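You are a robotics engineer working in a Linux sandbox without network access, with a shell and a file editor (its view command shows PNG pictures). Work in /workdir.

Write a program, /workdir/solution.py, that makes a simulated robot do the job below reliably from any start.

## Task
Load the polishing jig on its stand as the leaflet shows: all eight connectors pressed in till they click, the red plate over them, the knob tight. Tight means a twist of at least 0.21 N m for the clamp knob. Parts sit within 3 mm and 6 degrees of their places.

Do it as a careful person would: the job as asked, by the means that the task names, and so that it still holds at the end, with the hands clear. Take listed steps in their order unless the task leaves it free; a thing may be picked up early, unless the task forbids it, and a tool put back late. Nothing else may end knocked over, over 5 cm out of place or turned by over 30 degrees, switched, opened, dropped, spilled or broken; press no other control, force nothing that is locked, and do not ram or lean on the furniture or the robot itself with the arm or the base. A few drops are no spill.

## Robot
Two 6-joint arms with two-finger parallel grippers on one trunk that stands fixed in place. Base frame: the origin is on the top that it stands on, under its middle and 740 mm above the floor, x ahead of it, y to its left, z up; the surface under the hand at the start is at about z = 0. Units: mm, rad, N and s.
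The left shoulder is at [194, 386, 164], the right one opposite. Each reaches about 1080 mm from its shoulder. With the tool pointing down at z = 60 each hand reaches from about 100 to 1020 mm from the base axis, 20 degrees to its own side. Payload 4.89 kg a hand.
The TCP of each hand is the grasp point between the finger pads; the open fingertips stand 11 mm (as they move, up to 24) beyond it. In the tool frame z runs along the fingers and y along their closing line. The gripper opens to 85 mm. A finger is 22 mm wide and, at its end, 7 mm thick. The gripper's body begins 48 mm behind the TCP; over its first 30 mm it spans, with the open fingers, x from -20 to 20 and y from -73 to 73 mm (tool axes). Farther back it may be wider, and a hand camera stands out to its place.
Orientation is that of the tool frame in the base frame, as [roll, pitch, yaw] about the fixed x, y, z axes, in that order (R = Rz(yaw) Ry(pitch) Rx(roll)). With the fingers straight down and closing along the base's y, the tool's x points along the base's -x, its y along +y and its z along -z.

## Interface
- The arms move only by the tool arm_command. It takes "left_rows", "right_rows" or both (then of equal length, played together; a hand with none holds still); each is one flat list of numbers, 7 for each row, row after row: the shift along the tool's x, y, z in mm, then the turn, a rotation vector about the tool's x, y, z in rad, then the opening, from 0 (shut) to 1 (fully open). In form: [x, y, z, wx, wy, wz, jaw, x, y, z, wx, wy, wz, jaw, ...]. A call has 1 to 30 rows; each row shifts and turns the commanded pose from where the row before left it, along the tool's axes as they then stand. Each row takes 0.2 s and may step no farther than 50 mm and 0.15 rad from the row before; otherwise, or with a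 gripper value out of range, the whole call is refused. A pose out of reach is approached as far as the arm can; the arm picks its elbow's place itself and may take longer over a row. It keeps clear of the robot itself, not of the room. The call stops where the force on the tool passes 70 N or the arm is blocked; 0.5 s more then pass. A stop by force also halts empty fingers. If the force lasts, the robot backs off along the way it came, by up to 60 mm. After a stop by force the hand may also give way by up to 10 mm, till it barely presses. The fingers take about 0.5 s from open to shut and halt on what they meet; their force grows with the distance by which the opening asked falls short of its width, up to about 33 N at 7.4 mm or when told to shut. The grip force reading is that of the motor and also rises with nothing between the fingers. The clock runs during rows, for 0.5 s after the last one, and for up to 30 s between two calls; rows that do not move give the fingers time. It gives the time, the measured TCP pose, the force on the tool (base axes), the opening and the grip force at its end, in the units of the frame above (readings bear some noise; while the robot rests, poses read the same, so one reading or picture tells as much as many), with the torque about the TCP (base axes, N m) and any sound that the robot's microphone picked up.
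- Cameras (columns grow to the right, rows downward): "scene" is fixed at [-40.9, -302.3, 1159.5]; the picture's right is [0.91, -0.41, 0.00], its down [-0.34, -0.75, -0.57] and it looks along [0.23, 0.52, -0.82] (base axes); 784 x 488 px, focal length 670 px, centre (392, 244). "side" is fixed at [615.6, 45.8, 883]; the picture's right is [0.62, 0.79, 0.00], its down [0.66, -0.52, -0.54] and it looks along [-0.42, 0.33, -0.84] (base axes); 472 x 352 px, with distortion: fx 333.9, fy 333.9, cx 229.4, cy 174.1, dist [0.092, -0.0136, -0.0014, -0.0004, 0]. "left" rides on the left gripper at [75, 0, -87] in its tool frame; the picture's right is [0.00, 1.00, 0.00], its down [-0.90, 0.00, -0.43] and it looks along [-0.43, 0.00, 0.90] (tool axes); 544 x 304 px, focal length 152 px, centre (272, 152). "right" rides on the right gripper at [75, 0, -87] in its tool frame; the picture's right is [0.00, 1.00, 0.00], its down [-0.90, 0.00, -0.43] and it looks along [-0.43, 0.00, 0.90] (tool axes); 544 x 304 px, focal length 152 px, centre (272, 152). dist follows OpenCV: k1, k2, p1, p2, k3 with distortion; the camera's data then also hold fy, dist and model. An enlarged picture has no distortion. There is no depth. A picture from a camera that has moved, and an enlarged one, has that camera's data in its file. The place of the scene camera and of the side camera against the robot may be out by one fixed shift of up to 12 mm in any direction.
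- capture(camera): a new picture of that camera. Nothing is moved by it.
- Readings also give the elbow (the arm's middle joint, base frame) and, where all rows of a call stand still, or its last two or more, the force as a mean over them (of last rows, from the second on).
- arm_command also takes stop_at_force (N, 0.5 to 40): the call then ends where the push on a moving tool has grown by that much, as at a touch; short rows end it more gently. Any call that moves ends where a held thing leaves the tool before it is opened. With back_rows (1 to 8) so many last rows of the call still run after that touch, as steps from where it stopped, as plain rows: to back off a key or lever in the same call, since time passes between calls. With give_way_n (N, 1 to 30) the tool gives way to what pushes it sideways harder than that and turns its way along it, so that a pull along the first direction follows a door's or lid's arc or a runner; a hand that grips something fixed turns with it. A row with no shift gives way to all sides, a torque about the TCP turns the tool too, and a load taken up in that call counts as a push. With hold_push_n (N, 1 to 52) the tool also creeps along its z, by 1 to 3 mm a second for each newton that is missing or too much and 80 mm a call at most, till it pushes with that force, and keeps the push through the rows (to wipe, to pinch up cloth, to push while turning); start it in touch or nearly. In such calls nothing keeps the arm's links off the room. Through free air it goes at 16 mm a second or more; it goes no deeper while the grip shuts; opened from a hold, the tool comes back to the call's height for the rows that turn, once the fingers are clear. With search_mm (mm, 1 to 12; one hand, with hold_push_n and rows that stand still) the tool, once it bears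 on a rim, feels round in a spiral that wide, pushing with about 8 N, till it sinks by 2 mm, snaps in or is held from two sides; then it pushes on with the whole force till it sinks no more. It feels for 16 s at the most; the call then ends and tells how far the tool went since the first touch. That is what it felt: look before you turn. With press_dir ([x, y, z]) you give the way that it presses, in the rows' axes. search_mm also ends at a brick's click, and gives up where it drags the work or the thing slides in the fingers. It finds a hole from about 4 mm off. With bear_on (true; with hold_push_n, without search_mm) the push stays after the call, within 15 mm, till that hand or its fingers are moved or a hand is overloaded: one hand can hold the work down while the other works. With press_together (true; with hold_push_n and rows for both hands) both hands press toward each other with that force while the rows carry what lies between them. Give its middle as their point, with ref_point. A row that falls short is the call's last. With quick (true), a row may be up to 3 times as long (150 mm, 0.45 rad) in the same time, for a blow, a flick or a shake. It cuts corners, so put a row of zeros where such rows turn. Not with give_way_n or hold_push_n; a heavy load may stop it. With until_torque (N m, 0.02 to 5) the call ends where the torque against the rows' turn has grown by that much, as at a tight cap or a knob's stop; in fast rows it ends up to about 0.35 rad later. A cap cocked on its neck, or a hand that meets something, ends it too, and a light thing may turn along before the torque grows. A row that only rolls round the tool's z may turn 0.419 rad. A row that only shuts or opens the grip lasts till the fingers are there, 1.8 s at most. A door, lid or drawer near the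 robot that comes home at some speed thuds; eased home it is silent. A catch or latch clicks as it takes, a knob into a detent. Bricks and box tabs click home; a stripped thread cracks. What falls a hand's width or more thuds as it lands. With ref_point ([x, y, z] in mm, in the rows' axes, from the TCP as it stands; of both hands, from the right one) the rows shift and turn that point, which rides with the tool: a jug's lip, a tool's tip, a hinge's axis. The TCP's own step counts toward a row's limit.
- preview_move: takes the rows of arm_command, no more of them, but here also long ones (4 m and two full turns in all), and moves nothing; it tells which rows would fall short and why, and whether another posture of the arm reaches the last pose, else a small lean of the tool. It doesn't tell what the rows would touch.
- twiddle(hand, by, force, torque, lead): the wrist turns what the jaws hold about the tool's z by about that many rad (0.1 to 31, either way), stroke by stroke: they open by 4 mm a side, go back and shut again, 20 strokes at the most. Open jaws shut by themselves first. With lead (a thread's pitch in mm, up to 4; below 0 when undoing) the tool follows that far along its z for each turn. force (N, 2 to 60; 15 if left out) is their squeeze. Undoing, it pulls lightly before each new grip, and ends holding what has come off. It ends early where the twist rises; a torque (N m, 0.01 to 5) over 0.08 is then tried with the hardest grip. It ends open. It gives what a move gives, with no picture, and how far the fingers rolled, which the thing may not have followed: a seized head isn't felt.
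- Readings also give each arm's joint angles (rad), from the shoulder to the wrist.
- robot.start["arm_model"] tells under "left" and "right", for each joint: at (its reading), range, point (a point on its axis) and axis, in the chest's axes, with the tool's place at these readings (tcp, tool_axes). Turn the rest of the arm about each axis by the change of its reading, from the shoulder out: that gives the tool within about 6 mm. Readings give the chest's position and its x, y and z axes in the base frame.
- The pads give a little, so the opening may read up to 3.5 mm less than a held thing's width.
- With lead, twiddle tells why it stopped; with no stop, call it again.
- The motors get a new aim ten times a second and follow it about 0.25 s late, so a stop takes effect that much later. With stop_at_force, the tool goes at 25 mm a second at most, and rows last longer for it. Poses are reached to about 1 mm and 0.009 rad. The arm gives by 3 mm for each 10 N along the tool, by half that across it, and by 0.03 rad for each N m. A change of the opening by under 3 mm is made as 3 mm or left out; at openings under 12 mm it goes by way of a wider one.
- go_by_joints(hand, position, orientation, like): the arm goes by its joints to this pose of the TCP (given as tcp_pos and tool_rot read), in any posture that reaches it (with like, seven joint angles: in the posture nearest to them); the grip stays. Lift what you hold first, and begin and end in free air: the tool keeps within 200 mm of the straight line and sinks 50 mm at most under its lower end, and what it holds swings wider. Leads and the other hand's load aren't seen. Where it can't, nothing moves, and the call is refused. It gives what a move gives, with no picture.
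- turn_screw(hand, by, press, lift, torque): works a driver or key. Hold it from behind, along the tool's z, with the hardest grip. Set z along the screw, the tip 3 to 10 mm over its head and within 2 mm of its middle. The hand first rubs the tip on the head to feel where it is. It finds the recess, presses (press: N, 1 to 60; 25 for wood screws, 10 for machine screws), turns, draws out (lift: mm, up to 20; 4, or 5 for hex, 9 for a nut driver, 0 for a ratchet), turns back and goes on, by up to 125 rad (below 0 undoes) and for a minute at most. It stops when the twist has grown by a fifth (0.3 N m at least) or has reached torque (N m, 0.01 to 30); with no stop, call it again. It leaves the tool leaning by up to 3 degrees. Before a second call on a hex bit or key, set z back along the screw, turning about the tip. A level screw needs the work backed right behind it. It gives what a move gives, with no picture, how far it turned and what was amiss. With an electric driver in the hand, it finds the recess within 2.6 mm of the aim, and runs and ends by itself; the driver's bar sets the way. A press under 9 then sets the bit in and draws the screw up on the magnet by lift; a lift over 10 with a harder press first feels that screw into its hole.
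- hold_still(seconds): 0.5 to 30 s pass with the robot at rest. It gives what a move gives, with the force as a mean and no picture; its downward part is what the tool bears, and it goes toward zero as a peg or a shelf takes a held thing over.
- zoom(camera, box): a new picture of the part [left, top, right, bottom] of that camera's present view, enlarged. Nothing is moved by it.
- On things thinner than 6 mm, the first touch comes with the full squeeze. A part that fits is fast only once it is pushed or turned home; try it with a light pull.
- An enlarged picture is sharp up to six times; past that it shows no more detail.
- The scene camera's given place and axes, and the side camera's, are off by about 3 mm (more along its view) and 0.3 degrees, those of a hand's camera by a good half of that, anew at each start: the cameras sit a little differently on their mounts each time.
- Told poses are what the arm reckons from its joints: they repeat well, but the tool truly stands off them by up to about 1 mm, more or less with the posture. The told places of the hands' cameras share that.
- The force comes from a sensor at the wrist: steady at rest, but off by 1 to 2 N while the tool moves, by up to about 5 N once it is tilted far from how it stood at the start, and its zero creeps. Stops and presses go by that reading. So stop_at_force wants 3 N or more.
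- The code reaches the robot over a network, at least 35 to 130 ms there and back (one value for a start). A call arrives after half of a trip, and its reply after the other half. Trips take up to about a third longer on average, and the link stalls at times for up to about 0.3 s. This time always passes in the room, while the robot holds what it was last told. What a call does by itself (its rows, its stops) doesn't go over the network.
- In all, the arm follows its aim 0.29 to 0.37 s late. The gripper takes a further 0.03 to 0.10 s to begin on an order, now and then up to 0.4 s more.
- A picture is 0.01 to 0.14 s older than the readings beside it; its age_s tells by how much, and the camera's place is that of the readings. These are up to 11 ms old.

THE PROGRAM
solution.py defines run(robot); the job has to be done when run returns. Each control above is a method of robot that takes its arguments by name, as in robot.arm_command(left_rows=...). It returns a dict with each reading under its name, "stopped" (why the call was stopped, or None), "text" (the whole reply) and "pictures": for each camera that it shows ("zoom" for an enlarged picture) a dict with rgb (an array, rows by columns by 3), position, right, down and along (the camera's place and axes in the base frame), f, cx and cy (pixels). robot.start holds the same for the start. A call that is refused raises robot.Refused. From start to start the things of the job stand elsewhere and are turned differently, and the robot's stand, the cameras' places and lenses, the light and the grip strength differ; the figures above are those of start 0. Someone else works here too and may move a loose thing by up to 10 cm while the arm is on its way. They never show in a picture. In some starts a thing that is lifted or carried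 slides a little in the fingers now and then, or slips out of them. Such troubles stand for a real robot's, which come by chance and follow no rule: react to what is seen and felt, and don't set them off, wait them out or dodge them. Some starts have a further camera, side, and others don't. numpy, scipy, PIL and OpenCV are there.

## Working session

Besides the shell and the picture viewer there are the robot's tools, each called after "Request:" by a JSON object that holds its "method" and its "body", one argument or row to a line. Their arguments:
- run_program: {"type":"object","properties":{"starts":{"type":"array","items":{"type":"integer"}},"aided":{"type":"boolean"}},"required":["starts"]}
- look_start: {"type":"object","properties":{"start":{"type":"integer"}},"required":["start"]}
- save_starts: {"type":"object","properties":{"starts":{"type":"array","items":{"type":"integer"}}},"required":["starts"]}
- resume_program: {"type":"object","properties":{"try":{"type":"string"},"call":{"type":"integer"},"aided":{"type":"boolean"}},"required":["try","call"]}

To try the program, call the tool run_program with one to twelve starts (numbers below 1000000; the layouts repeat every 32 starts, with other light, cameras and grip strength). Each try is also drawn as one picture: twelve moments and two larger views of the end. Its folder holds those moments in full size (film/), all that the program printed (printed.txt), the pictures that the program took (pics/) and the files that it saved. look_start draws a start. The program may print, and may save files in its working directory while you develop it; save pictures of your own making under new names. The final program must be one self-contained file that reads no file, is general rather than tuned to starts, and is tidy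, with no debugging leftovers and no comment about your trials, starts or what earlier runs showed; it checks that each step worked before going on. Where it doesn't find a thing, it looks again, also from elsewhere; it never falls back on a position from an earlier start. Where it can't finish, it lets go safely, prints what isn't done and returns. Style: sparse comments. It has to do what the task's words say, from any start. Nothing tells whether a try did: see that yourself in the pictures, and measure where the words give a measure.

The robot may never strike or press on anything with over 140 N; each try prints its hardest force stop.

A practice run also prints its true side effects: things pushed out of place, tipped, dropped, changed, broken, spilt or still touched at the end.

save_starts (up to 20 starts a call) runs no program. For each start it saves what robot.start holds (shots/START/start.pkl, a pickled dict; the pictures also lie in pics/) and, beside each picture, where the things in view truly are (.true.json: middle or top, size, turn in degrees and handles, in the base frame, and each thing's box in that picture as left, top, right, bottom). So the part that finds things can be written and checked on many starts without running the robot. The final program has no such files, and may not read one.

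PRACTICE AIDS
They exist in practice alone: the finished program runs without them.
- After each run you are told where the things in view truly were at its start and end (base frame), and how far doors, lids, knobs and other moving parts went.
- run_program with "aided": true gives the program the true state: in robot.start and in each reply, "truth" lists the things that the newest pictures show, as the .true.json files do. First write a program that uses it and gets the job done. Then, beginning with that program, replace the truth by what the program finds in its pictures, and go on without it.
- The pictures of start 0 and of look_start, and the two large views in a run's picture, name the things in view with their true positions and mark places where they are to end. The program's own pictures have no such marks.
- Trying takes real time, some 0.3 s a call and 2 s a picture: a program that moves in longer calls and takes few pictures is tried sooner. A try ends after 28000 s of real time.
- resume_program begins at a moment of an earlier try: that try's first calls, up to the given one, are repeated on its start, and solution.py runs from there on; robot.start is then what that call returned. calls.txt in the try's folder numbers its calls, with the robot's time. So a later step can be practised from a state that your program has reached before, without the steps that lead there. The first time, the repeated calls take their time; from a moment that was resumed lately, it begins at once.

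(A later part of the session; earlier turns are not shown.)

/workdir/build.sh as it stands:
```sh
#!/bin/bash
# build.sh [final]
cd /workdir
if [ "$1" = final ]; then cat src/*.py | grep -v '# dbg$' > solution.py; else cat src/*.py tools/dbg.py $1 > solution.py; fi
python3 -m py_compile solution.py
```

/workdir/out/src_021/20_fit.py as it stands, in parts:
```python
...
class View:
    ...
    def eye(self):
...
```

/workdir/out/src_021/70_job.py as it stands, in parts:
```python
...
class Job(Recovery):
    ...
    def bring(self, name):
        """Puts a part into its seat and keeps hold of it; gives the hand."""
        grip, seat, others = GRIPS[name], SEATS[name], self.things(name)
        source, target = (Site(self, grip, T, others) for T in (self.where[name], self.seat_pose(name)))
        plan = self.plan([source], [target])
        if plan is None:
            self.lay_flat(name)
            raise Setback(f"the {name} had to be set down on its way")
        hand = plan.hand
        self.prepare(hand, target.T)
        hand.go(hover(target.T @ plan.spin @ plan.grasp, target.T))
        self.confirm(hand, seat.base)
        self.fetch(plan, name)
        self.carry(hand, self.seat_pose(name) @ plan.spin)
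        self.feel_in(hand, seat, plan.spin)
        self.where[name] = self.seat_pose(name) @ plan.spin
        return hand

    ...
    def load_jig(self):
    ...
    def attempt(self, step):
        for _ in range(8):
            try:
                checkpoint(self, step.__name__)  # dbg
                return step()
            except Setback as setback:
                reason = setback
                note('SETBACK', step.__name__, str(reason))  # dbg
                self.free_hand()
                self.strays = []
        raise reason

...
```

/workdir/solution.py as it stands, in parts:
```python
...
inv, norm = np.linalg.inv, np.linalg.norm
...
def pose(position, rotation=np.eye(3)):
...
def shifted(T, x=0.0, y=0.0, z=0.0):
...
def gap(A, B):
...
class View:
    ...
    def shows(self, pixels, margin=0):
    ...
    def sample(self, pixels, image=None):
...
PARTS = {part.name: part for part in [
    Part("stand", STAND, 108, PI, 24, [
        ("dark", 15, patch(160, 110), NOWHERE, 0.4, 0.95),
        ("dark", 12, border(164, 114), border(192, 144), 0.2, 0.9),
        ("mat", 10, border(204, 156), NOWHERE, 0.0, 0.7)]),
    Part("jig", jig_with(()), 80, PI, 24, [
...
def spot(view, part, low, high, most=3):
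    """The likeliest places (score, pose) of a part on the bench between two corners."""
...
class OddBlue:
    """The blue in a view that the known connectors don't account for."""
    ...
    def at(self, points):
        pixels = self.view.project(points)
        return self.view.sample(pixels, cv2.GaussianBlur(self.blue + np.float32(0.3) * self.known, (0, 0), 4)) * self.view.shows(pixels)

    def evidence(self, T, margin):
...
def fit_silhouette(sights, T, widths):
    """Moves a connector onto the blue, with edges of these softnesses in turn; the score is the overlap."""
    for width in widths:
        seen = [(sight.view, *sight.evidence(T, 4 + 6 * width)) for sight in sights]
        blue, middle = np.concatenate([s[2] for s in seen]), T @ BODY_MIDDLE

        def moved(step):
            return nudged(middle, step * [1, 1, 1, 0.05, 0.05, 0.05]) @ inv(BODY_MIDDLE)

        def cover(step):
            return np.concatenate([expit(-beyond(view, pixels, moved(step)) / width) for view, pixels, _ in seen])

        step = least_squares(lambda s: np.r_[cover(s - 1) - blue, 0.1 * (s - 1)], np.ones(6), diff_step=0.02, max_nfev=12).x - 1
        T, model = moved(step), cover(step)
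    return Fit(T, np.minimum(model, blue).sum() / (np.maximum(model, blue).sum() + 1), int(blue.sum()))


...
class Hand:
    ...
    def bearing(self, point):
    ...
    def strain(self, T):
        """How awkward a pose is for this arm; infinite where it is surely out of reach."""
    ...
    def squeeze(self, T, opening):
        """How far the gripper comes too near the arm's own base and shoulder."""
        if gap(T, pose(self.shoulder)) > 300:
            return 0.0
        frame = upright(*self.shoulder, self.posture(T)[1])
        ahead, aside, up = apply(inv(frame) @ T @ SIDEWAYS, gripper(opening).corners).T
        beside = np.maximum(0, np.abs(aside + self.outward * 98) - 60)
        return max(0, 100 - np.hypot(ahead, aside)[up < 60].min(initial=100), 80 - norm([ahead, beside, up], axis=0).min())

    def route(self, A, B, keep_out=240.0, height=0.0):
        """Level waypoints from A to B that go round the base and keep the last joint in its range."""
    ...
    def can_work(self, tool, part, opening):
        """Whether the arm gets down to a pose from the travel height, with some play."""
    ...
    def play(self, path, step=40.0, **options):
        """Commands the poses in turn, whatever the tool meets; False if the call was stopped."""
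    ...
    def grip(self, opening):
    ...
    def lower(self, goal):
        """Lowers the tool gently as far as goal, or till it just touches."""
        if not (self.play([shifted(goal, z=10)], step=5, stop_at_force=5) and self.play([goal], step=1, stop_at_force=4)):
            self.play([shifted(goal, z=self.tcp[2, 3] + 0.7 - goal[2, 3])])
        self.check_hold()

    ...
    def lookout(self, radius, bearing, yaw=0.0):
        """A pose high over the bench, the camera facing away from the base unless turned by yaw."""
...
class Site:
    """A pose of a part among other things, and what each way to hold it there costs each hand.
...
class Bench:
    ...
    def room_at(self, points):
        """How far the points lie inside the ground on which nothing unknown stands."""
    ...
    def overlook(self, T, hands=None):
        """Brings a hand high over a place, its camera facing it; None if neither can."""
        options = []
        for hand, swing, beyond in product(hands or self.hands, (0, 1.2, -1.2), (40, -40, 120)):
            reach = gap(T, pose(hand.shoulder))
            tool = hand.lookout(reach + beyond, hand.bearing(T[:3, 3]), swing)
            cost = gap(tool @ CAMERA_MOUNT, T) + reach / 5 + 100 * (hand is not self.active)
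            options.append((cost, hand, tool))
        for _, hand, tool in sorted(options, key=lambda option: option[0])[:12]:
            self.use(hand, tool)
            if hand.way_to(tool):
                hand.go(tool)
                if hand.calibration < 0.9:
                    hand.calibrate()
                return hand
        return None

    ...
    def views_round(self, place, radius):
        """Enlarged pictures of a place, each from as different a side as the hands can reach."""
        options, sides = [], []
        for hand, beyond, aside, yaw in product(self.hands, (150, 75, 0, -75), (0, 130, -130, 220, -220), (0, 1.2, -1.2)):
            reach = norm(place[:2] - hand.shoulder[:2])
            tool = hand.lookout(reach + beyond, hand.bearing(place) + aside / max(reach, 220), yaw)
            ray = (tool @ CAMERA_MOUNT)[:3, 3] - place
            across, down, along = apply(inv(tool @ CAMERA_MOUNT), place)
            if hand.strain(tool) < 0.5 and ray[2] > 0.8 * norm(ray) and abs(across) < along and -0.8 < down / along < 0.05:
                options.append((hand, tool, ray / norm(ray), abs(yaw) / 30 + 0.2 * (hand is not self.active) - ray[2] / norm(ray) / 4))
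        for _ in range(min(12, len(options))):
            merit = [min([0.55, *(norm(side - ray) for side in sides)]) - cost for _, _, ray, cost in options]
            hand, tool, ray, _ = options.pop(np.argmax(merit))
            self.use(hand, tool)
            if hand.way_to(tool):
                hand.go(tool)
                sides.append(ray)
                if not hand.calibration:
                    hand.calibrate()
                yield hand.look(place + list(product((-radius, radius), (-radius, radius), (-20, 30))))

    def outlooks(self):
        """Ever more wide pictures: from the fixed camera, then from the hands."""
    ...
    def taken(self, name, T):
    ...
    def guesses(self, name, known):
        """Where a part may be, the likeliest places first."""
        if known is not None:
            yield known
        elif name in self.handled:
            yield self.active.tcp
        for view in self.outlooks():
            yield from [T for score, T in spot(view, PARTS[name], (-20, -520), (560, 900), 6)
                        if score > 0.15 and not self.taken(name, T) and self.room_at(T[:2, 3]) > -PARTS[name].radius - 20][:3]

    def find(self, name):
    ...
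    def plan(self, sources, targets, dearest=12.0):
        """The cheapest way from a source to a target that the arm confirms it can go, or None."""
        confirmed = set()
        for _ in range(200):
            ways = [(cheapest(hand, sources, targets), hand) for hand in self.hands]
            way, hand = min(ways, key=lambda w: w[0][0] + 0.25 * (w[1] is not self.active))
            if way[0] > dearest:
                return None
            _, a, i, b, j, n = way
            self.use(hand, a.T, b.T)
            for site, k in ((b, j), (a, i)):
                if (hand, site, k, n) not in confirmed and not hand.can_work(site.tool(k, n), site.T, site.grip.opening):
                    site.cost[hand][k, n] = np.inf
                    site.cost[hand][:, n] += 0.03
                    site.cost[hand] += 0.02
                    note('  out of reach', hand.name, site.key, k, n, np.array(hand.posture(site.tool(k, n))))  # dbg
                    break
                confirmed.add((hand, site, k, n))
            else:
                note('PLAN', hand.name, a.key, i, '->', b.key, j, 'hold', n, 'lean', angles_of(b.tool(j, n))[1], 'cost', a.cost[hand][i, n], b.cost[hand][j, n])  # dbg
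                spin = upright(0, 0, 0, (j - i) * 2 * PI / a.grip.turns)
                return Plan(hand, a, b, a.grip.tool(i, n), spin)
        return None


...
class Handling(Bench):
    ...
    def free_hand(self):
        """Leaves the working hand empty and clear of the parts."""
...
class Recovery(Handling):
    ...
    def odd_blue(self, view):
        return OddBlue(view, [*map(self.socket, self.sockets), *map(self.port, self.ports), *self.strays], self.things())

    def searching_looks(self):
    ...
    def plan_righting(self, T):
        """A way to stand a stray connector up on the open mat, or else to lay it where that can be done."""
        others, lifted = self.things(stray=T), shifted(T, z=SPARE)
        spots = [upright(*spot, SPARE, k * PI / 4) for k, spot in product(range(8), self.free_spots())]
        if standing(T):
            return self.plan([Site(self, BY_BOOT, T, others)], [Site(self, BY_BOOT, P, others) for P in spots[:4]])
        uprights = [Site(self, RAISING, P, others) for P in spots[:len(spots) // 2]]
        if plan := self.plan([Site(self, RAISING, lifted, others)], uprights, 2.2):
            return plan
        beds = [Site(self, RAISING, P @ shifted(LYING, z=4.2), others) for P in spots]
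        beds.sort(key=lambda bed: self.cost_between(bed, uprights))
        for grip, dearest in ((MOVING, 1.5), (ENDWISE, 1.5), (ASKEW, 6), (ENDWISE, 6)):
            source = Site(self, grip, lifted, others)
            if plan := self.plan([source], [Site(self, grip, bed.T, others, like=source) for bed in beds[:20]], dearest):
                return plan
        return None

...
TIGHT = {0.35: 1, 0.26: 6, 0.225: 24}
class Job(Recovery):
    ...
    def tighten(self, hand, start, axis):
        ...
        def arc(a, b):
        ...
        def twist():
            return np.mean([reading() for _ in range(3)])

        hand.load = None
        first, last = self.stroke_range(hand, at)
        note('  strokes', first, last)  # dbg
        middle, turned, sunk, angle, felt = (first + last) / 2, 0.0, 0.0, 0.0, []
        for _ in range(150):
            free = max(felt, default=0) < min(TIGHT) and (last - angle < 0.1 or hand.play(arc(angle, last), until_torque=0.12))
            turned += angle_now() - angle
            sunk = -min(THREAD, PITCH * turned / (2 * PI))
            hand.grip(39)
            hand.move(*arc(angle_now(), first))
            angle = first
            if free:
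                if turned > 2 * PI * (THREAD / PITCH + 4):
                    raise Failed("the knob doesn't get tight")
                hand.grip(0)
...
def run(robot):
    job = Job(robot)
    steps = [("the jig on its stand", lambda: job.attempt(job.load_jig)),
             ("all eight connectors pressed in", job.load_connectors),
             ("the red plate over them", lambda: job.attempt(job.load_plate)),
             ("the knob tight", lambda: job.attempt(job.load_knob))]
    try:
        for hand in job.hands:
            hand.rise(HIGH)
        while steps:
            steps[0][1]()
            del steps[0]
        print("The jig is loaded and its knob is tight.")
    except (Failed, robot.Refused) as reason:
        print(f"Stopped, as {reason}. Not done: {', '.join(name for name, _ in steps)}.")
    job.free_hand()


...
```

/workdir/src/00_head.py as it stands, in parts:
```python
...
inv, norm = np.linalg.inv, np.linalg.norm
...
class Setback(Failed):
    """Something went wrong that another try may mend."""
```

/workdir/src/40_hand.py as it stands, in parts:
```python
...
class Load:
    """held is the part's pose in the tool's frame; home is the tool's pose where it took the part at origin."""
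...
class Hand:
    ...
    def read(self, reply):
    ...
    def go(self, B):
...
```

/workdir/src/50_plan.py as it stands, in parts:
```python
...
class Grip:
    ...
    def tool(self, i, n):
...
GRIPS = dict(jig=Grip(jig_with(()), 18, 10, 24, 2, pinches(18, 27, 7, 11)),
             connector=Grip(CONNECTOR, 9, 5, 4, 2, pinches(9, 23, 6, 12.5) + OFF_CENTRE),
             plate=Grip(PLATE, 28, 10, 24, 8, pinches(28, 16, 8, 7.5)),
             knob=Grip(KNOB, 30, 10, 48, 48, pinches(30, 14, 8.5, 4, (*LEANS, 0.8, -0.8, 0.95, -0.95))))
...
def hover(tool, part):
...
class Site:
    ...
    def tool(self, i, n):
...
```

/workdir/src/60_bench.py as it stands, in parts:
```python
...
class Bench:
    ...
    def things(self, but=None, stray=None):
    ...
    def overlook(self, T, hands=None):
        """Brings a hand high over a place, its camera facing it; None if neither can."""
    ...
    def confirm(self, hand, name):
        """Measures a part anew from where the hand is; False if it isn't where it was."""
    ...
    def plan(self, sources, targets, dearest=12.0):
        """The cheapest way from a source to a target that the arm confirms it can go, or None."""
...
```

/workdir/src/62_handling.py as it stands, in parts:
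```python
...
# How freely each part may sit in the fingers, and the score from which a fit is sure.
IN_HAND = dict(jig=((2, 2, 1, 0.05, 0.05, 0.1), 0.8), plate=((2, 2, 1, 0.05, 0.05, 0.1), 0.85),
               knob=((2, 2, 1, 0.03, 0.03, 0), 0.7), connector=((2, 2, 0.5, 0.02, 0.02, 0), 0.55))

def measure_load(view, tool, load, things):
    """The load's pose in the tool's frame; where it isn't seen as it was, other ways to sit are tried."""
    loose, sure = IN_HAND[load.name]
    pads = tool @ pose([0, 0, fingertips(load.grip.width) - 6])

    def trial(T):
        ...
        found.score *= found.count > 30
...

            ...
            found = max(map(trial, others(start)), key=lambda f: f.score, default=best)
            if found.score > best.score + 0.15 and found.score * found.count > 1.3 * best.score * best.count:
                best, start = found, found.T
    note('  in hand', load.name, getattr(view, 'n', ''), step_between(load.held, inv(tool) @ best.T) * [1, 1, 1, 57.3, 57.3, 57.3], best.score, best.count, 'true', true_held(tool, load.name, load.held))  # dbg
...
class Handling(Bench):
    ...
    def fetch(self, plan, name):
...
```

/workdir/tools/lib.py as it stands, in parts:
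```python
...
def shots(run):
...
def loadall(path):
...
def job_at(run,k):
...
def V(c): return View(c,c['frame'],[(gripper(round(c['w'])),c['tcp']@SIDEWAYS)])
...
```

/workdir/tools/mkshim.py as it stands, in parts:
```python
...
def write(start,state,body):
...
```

View /workdir/out/t.png

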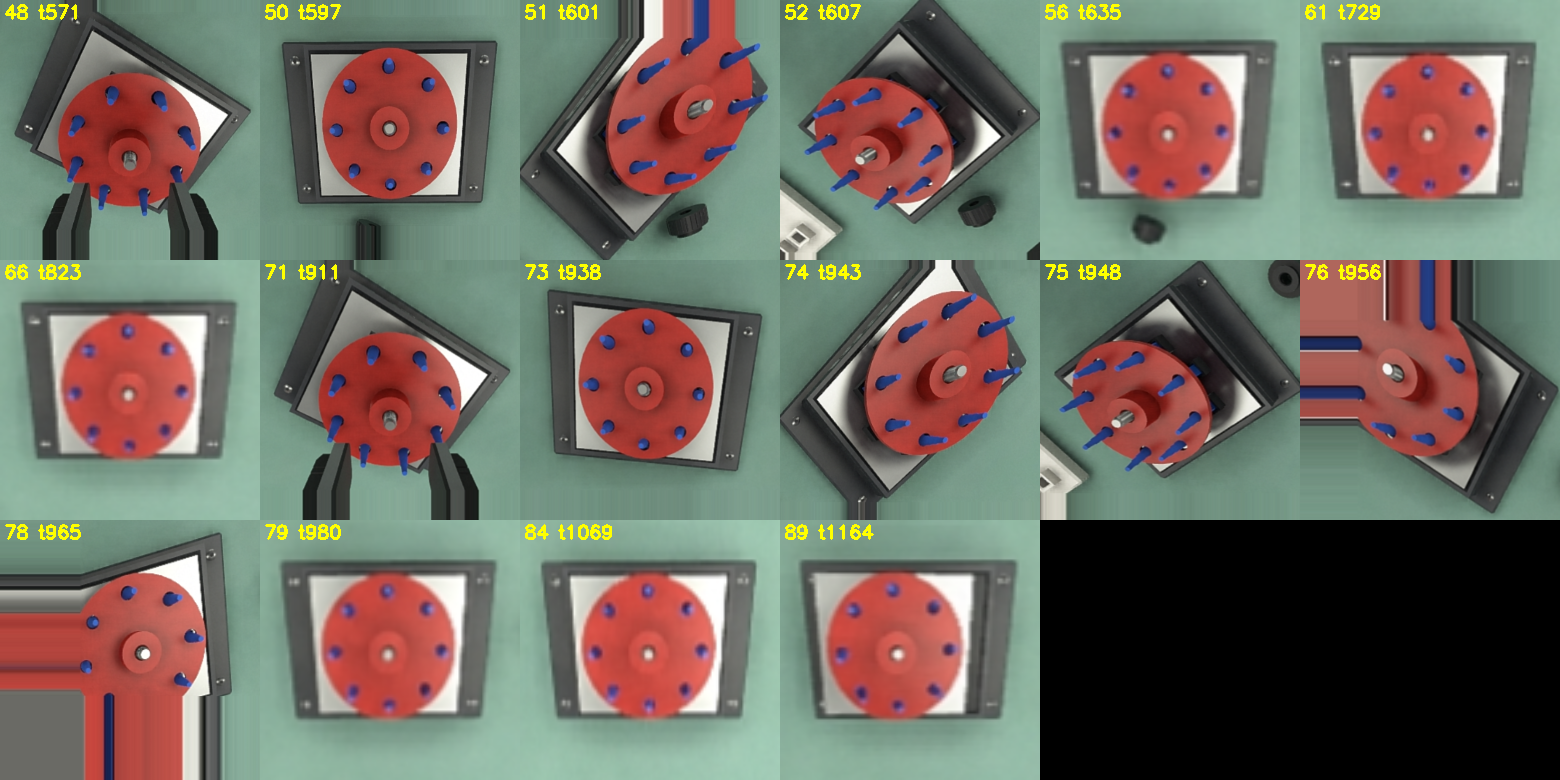

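```bash
cd /workdir && n=$(grep -n "SETBACK load_connector" runs/025_start3/log.txt | head -1 | cut -d: -f1); head -$((n+110)) runs/025_start3/log.txt | grep -E '^(STEP|SETBACK|PLAN|  (gripped|pressed|in hand|match jig|pull))' | tail -62 | cut -c1-150; echo; tools/ev 025_start18 | grep -A16 'SETBACK load_plate let go' | cut -c1-170; tools/ev 025_start18 | grep -B3 -A8 'SETBACK load_plate the plate' | cut -c1-170
```

```text
  pressed 0.0 0.0 left [0.24 0.49 4.05] []
  pressed on [0.54 0.79 -1.15] ['snap']
STEP load_connector 333.6
PLAN left 3 2 -> 4 2 hold 2 lean -0.1 cost 0.07 0.14
  gripped 8.1 [1.8 0.0 41.3 y-180.0 t6.1]
  match jig 29 [250.4 469.5 23.2 y-90.2 t0.0] sc 0.79 n 409
  in hand connector 30 [0.03 0.12 -0.14 0.11 0.93 -0.02] 0.72 72 true [-0.14 -0.22 0.92] yaw -0 tilt 0
  pressed 0.0 0.0 left [0.10 0.17 4.67] []
  pressed on [0.10 1.27 -2.53] ['snap']
STEP load_connector 384.3
PLAN left 2 2 -> 1 2 hold 2 lean -0.1 cost 0.07 0.1
  gripped 8.1 [2.2 0.0 41.2 y180.0 t5.4]
  match jig 32 [250.8 469.6 23.0 y-90.4 t0.0] sc 0.84 n 509
  in hand connector 33 [1.48 -0.87 0.02 0.32 -0.46 -0.03] 0.6 47 true [1.28 -0.13 13.4] yaw 15 tilt 0
  pressed 0.0 0.0 left [0.14 0.57 21.8] []
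  pressed on [0.44 2.57 16.1] []
  in hand connector 34 [1.45 -0.19 -0.16 0.66 0.42 -0.06] 0.58 60 true [-1.45 -0.08 1.30] yaw 23 tilt 6
  pressed 0.0 0.0 left [0.46 0.03 10.1] []
  in hand connector 35 [5.62 -0.14 -0.99 0.74 6.14 -0.03] 0.49 70 true [-3.13 -0.19 1.28] yaw 23 tilt 7
  pressed 0.9 0.0 left [-0.04 1.03 10.1] []
  in hand connector 36 [0.79 -0.73 -0.08 1.41 0.08 -0.14] 0.26 61 true [-2.91 0.20 1.84] yaw 23 tilt 8
  pressed 0.45 0.78 left [0.21 0.45 10.1] []
  in hand connector 37 [-5.77 0.11 0.69 0.59 -6.57 -0.09] 0.46 50 true [-3.22 -0.52 1.51] yaw 23 tilt 8
  pressed -0.45 0.78 left [0.31 0.25 10.3] []
  in hand connector 38 [1.02 0.68 -0.11 -0.04 0.05 0.00] 0.28 69 true [-2.96 -0.47 1.94] yaw 23 tilt 9
  pressed -0.9 0.0 left [-0.44 0.43 10.4] []
  in hand connector 39 [-6.29 -0.10 0.76 0.79 -7.14 -0.12] 0.41 46 true [-2.70 -0.45 1.83] yaw 23 tilt 8
  pressed -0.45 -0.78 left [0.41 -0.19 10.4] []
  in hand connector 40 [6.78 0.51 -1.08 0.12 6.16 -0.00] 0.39 77 true [-3.16 0.43 1.87] yaw 23 tilt 8
  pressed 0.45 -0.78 left [-0.09 0.61 10.2] []
  in hand connector 41 [1.17 0.39 -0.12 0.25 0.07 -0.02] 0.29 59 true [-2.66 -0.26 1.54] yaw 23 tilt 8
  pressed 1.72 0.53 left [0.04 0.49 10.2] []
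  in hand connector 42 [0.93 -1.08 -0.04 1.84 -0.12 -0.17] 0.29 59 true [-2.89 -0.61 1.98] yaw 23 tilt 9
  pressed 1.08 1.44 left [0.08 0.09 10.2] []
  in hand connector 43 [1.16 -0.54 -0.10 1.32 -0.04 -0.13] 0.29 58 true [-3.45 0.06 1.87] yaw 23 tilt 9
  pressed 0.03 1.8 left [0.63 0.03 10.3] []
  in hand connector 44 [1.44 0.53 -0.17 0.14 0.14 -0.01] 0.27 67 true [-2.84 0.03 1.69] yaw 23 tilt 9
  pressed -1.04 1.47 left [0.49 0.06 10.3] []
  in hand connector 45 [1.27 0.83 -0.11 -0.19 -0.07 0.02] 0.23 74 true [-3.61 -0.23 1.99] yaw 23 tilt 9
  pressed -1.7 0.58 left [0.36 0.15 10.5] []
  in hand connector 46 [-4.36 -0.96 0.47 1.72 -5.76 -0.27] 0.4 48 true [-3.51 -0.81 1.88] yaw 23 tilt 9
  pressed -1.72 -0.53 left [-0.12 0.16 10.5] []
  in hand connector 47 [-4.08 -1.40 0.54 2.10 -6.87 -0.32] 0.38 50 true [-3.68 -0.51 1.19] yaw 23 tilt 9
  pressed -1.08 -1.44 left [-0.16 -0.03 10.6] []
  in hand connector 48 [-6.39 0.29 0.83 0.38 -7.66 -0.06] 0.47 51 true [-3.59 -0.63 1.36] yaw 23 tilt 9
  pressed -0.03 -1.8 left [-0.32 0.43 10.8] []
  in hand connector 49 [-5.97 0.09 0.76 0.61 -7.34 -0.10] 0.46 50 true [-3.67 -0.45 2.11] yaw 23 tilt 10
  pressed 1.04 -1.47 left [0.02 0.40 10.7] []
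  in hand connector 50 [-6.19 0.51 0.80 0.14 -7.58 -0.02] 0.48 46 true [-3.64 0.24 1.93] yaw 23 tilt 10
  pressed 1.7 -0.58 left [-0.05 0.31 10.6] []
SETBACK load_connector the connector doesn't go into its place
STEP load_connector 635.8
PLAN left None 0 -> None 0 hold 11 lean 0.65 cost 0.13 0.33
  gripped stray 8.1 [-0.50 -0.12 -3.30 -0.00 -0.00 -0.00]
STEP load_connector 736.6
PLAN left None 3 -> 1 3 hold 1 lean 0.1 cost 0.12 0.1
  gripped 9.3 [-1.7 0.0 41.8 y-90.1 t5.5]
  match jig 67 [251.2 470.0 23.2 y-90.1 t0.0] sc 0.98 n 584
  in hand connector 68 [0.38 0.17 0.05 0.10 -0.12 0.01] 0.75 57 true [0.76 0.49 1.18] yaw 0 tilt 0
  pressed 0.0 0.0 left [0.01 -0.13 3.90] []
  pressed on [0.21 -0.33 -0.30] ['snap']
STEP load_connector 786.1

401:SETBACK load_plate let go on purpose
403:STEP load_plate 510.7
413:PLAN left None 12 -> None 3 hold 12 lean -0.65 cost 0.39 0.33
426:  gripped 27.2 [12.6 0.0 32.8 y-179.6 t37.3]
431:  in hand plate 47 [0.13 -0.12 0.12 0.12 -0.04 0.08] 0.88 233 true [-0.72 -1.00 -0.46] yaw 60 tilt 0
442:  pressed 0.0 0.0 left [0.51 -0.08 30.9] []
445:  in hand plate 48 [-0.05 0.03 -0.03 -0.50 -0.17 -0.55] 0.89 229 true [-0.53 -0.28 0.14] yaw 61 tilt 0
456:  pressed 0.0 0.0 left [0.36 -0.12 31.1] []
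459:  in hand plate 49 [-0.11 0.07 0.06 -0.41 -0.56 -0.18] 0.88 234 true [-0.76 0.01 -0.27] yaw 60 tilt 0
471:  pressed 0.9 0.0 left [0.03 0.04 31.4] []
474:  in hand plate 50 [0.38 -0.21 -0.28 0.99 1.37 0.13] 0.88 233 true [-0.35 -0.53 -0.35] yaw 66 tilt 1
485:  pressed 0.45 0.78 left [-0.16 0.24 30.8] []
488:  in hand plate 51 [-0.02 0.06 -0.02 -0.06 0.02 0.29] 0.86 234 true [-0.82 -0.68 0.12] yaw 67 tilt 0
499:  pressed -0.45 0.78 left [0.63 -0.19 30.8] []
502:  in hand plate 52 [0.02 0.01 -0.06 -0.11 0.04 -0.08] 0.87 231 true [-0.68 -0.56 0.55] yaw 67 tilt 0
513:  pressed -0.9 0.0 left [0.44 -0.11 30.8] []
516:  in hand plate 53 [0.00 0.02 0.01 0.11 0.02 0.24] 0.87 231 true [-0.61 -0.41 -0.64] yaw 67 tilt 0
681:  pressed 1.04 -1.47 left [-0.92 0.68 30.7] []
684:  in hand plate 64 [0.03 0.01 -0.07 0.01 0.18 0.17] 0.88 227 true [-0.82 0.07 0.10] yaw 68 tilt 0
697:  pressed 1.7 -0.58 left [-1.18 -0.15 30.7] []
699:SETBACK load_plate the plate doesn't go into its place
717:STEP load_plate 813.9
727:PLAN left None 9 -> None 3 hold 12 lean -0.65 cost 0.41 0.33
740:  gripped 27.9 [12.9 0.0 32.6 y128.3 t37.6]
745:  in hand plate 70 [0.08 -0.04 -0.21 0.03 0.07 0.11] 0.97 239 true [-0.41 -0.23 -0.53] yaw 45 tilt 0
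770:  pressed 0.0 0.0 left [-0.02 -0.53 0.41] []
776:STEP load_knob 902.4
792:PLAN right None 7 -> None 17 hold 8 lean -0.4 cost 0.32 0.2
805:  gripped 29.6 [6.1 0.0 29.7 y54.7 t22.7]
```

```bash
cd /workdir && python3 - <<'E'
p='src/62_handling.py'; s=open(p).read()
s=s.replace('plate=((2, 2, 1, 0.05, 0.05, 0.1), 0.85)','plate=((2, 2, 1, 0.05, 0.05, 0.1), 0.93)')
s=s.replace('''            if found.score > best.score + 0.15 and found.score * found.count > 1.3 * best.score * best.count:
''','''            if beats(found, best):
''')
s=s.replace('''def measure_load(view''','''def beats(found, best):
    """Whether a fit explains clearly more edges than the best so far, or misses at most half as many."""
    return ((found.score > best.score + 0.15 and found.score * found.count > 1.3 * best.score * best.count)
            or (1 - found.score < (1 - best.score) / 2 and found.count > 0.9 * best.count))


def measure_load(view''')
open(p,'w').write(s)
p='src/70_job.py'; s=open(p).read()
s=s.replace('''        self.confirm(hand, seat.base)
        self.fetch(plan, name)
''','''        if not self.confirm(hand, seat.base) and seat.base == "jig":
            self.load_jig()
            hand.go(hover(target.T @ plan.spin @ plan.grasp, target.T))
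        self.fetch(plan, name)
''')
s=s.replace("for _ in range(8):\n            try:","for _ in range(12):\n            try:")
open(p,'w').write(s)
E
cd tools && cat > t_pl.py <<'E'
from lib import *
def note(*a): print('   ',a[3].round(1),round(a[4],2),a[5])
run='025_start18'; S=loadall(f'/workdir/runs/{run}/shots.pkl'); j=job_at(run,-3); j.where.pop('plate',None)
g=GRIPS['plate']
for n,i in ((47,12),(50,12),(60,12),(70,9)):
    held=inv(g.tool(i,12)); t=time.time()
    measure_load(V(S[n]),S[n]['tcp'],Load('plate',g,held,np.eye(4),held),j.things()); print(time.time()-t)
E
python3 t_pl.py; cd ..; grep -h 'in hand plate' runs/022_start*/log.txt runs/025_start*/log.txt | awk '{print $(NF-2)~/^[01]\./ ? $(NF-2) : $11}' | sort | uniq -c | head -30; grep -h -A400 'STEP load_plate' runs/022_start*/log.txt runs/025_start*/log.txt | grep 'match jig' | awk '{print $(NF-2)}' | sort -g | head -8 | tr '\n' ' '
```

```text
1.2963669300079346
1.1757488250732422
1.187990427017212
0.1546628475189209
      1 0.71
      1 0.79
      1 0.85
      6 0.86
      5 0.87
      4 0.88
      2 0.89
      1 0.92
      3 0.93
      2 0.94
      4 0.95
      8 0.96
     22 0.97
     37 0.98
     32 0.99
      8 1.0
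0.70 0.72 0.73 0.77 0.77 0.78 0.80 0.80 
```

```bash
cd /workdir && python3 - <<'E'
p='src/70_job.py'; s=open(p).read()
s=s.replace('''        if not self.confirm(hand, seat.base) and seat.base == "jig":
            self.load_jig()
            hand.go(hover(target.T @ plan.spin @ plan.grasp, target.T))
''','''        if not self.confirm(hand, seat.base) and seat.base == "jig":
            self.overlook(target.T, [hand])
            if not self.confirm(hand, "jig"):
                self.load_jig()
                raise Setback("the jig has moved")
''')
open(p,'w').write(s)
E
cd tools && sed -i 's/measure_load(V(S\[n\]),S\[n\]\[.tcp.\],Load(.plate.,g,held,np.eye(4),held),j.things()); print(time.time()-t)/h=measure_load(V(S[n]),S[n]["tcp"],Load("plate",g,held,np.eye(4),held),j.things()); print(n,step_between(np.eye(4),inv(held)@h)*[1,1,1,57,57,57],np.degrees(yaw_of(S[n]["tcp"]@h))%45,fit([V(S[n])],PLATE,S[n]["tcp"]@h,j.things(),0,0,IN_HAND["plate"][0]).score)/' t_pl.py && python3 t_pl.py
```

```text
47 [ 0.13 -0.12 -0.76 -0.27  0.05 14.58] 15.39918581161215 0.9744680851063829
50 [-0.18 -0.24 -0.71 -0.56  0.79 22.11] 23.440949101147677 0.9955947136563876
60 [-0.25  0.01 -0.58  0.29  0.82 22.15] 22.48998015687987 0.9866666666666667
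70 [-0.28  0.23 -0.52  0.25  0.3  -0.05] 0.0968270843772716 0.9666666666666667
```

```bash
cd /workdir && ./build.sh final && wc solution.py && awk 'length>120{print FILENAME":"FNR": "length}' solution.py; python3 -m pyflakes solution.py 2>&1 | head; python3 - <<'E'
import ast,re,collections
s=open('/workdir/solution.py').read(); t=ast.parse(s)
names=collections.Counter(re.findall(r'[A-Za-z_]\w*',s))
for n in ast.walk(t):
    if isinstance(n,(ast.FunctionDef,ast.ClassDef)) and names[n.name]<2: print('unused',n.name)
    if isinstance(n,ast.Name) and isinstance(n.ctx,ast.Store) and names[n.id]<2: print('unused var',n.id)
    if isinstance(n,ast.Attribute) and isinstance(n.ctx,ast.Store) and names[n.attr]<2: print('unused attr',n.attr)
    if isinstance(n,ast.arg) and names[n.arg]<2: print('unused arg',n.arg)
E
grep -n -E 'note\(|dbg|sabotage|wedge|open\(|start[0-9 ]' solution.py | head; grep -n '#' solution.py | cut -c1-140
```

```text
 1987 11256 90792 solution.py
solution.py:581: 136
solution.py:612: 128
solution.py:811: 123
solution.py:934: 122
solution.py:1301: 122
solution.py:1306: 123
solution.py:1307: 135
solution.py:1382: 126
solution.py:1414: 121
solution.py:1593: 121
solution.py:1691: 121
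solution.py:1926: 127
python3.13: No module named pyflakes
unused run
151:        start = enter[:, solid]
153:            inside = (enter[:, [h]] <= start + 1e-3) & (start < leave[:, [h]])
154:            start = np.where(inside, leave[:, [h]], start)
155:        start = np.where((start < leave[:, solid] - 1e-3) & (start > 0), start, np.inf)
949:        start = shifted(goal, z=self.tcp[2, 3] - goal[2, 3])
988:        start = self.aim
1463:    start = tool @ load.held
1469:                best, start = found, found.T
82:# ---------------------------------------------------------------- shapes
165:# ---------------------------------------------------------------- the parts
184:    # The jig's polished sides mirror the mat, so only its top face makes an outline.
208:# ---------------------------------------------------------------- pictures
324:# Each round of a fit: how far from the shape's edges it looks in mm, and how far off one may be in pixels.
346:        # The last unknown is how far bright areas bleed into dark ones.
378:# ---------------------------------------------------------------- spotting parts from afar
536:# ---------------------------------------------------------------- a connector that lies astray
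651:# ---------------------------------------------------------------- the gripper
655:# The gripper's solids are outlines in the tool's y and z, drawn out along its x.
707:# ---------------------------------------------------------------- one arm
752:    # Reach
862:    # Moves
999:    # Pictures
1018:        # The camera's told pose is steadier than the tool's, but off it by a fixed amount.
1038:# ---------------------------------------------------------------- choosing how to hold a part
1181:# ---------------------------------------------------------------- what is known of the bench
1426:# ---------------------------------------------------------------- taking and placing
1429:# How freely each part may sit in the fingers, and the score from which a fit is sure.
1573:# ---------------------------------------------------------------- recovering a dropped connector
1753:# ---------------------------------------------------------------- the job
1755:# The knob is tight after that many readings over that twist; a weak grip slips before the higher ones.
```

```bash
cd /workdir && python3 - <<'E'
import glob
R=[
('''        return self.view.sample(pixels, cv2.GaussianBlur(self.blue + np.float32(0.3) * self.known, (0, 0), 4)) * self.view.shows(pixels)
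''','''        blurred = cv2.GaussianBlur(self.blue + np.float32(0.3) * self.known, (0, 0), 4)
        return self.view.sample(pixels, blurred) * self.view.shows(pixels)
'''),
('''        step = least_squares(lambda s: np.r_[cover(s - 1) - blue, 0.1 * (s - 1)], np.ones(6), diff_step=0.02, max_nfev=12).x - 1
''','''        step = least_squares(lambda s: np.r_[cover(s - 1) - blue, 0.1 * (s - 1)], np.ones(6),
                             diff_step=0.02, max_nfev=12).x - 1
'''),
('''        return max(0, 100 - np.hypot(ahead, aside)[up < 60].min(initial=100), 80 - norm([ahead, beside, up], axis=0).min())
''','''        return max(0, 100 - np.hypot(ahead, aside)[up < 60].min(initial=100),
                   80 - norm([ahead, beside, up], axis=0).min())
'''),
('''        if not (self.play([shifted(goal, z=10)], step=5, stop_at_force=5) and self.play([goal], step=1, stop_at_force=4)):
''','''        if not (self.play([shifted(goal, z=10)], step=5, stop_at_force=5)
                and self.play([goal], step=1, stop_at_force=4)):
'''),
('''        for hand, beyond, aside, yaw in product(self.hands, (150, 75, 0, -75), (0, 130, -130, 220, -220), (0, 1.2, -1.2)):
            reach = norm(place[:2] - hand.shoulder[:2])
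            tool = hand.lookout(reach + beyond, hand.bearing(place) + aside / max(reach, 220), yaw)
''','''        for hand, out, aside, yaw in product(self.hands, (150, 75, 0, -75), (0, 130, -130, 220, -220), (0, 1.2, -1.2)):
            reach = norm(place[:2] - hand.shoulder[:2])
            tool = hand.lookout(reach + out, hand.bearing(place) + aside / max(reach, 220), yaw)
'''),
('''            if hand.strain(tool) < 0.5 and ray[2] > 0.8 * norm(ray) and abs(across) < along and -0.8 < down / along < 0.05:
                options.append((hand, tool, ray / norm(ray), abs(yaw) / 30 + 0.2 * (hand is not self.active) - ray[2] / norm(ray) / 4))
''','''            ray /= norm(ray)
            if hand.strain(tool) < 0.5 and ray[2] > 0.8 and abs(across) < along and -0.8 < down / along < 0.05:
                options.append((hand, tool, ray, abs(yaw) / 30 + 0.2 * (hand is not self.active) - ray[2] / 4))
'''),
('''        for hand, swing, beyond in product(hands or self.hands, (0, 1.2, -1.2), (40, -40, 120)):
            reach = gap(T, pose(hand.shoulder))
            tool = hand.lookout(reach + beyond, hand.bearing(T[:3, 3]), swing)
''','''        for hand, swing, out in product(hands or self.hands, (0, 1.2, -1.2), (40, -40, 120)):
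            reach = gap(T, pose(hand.shoulder))
            tool = hand.lookout(reach + out, hand.bearing(T[:3, 3]), swing)
'''),
('''        for view in self.outlooks():
            yield from [T for score, T in spot(view, PARTS[name], (-20, -520), (560, 900), 6)
                        if score > 0.15 and not self.taken(name, T) and self.room_at(T[:2, 3]) > -PARTS[name].radius - 20][:3]
''','''        part = PARTS[name]
        for view in self.outlooks():
            yield from [T for score, T in spot(view, part, (-20, -520), (560, 900), 6)
                        if score > 0.15 and not self.taken(name, T) and self.room_at(T[:2, 3]) > -part.radius - 20][:3]
'''),
('''                if (hand, site, k, n) not in confirmed and not hand.can_work(site.tool(k, n), site.T, site.grip.opening):
''','''                hold = (hand, site, k, n)
                if hold not in confirmed and not hand.can_work(site.tool(k, n), site.T, site.grip.opening):
'''),
('''                confirmed.add((hand, site, k, n))
''','''                confirmed.add(hold)
'''),
('''        return OddBlue(view, [*map(self.socket, self.sockets), *map(self.port, self.ports), *self.strays], self.things())
''','''        known = [*map(self.socket, self.sockets), *map(self.port, self.ports), *self.strays]
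        return OddBlue(view, known, self.things())
'''),
('''            if plan := self.plan([source], [Site(self, grip, bed.T, others, like=source) for bed in beds[:20]], dearest):
''','''            targets = [Site(self, grip, bed.T, others, like=source) for bed in beds[:20]]
            if plan := self.plan([source], targets, dearest):
'''),
('''            free = max(felt, default=0) < min(TIGHT) and (last - angle < 0.1 or hand.play(arc(angle, last), until_torque=0.12))
''','''            free = (max(felt, default=0) < min(TIGHT)
                    and (last - angle < 0.1 or hand.play(arc(angle, last), until_torque=0.12)))
'''),
('''    except (Failed, robot.Refused) as reason:
        print(f"Stopped, as {reason}. Not done: {', '.join(name for name, _ in steps)}.")
    job.free_hand()
''','''    except Exception as reason:
        print(f"Stopped: {reason}. Not done: {', '.join(name for name, _ in steps)}.")
    with suppress(Failed, robot.Refused):
        job.free_hand()
'''),
]
F={p:open(p).read() for p in glob.glob('src/*.py')}
for a,b in R:
    hit=[p for p in F if a in F[p]]
    assert len(hit)==1,(a,hit)
    F[hit[0]]=F[hit[0]].replace(a,b)
for p,s in F.items(): open(p,'w').write(s)
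E
./build.sh final && awk 'length>120{print FNR": "length}' solution.py; cp solution.py out/final_a.py; ./build.sh
```

```text
(no output)
```

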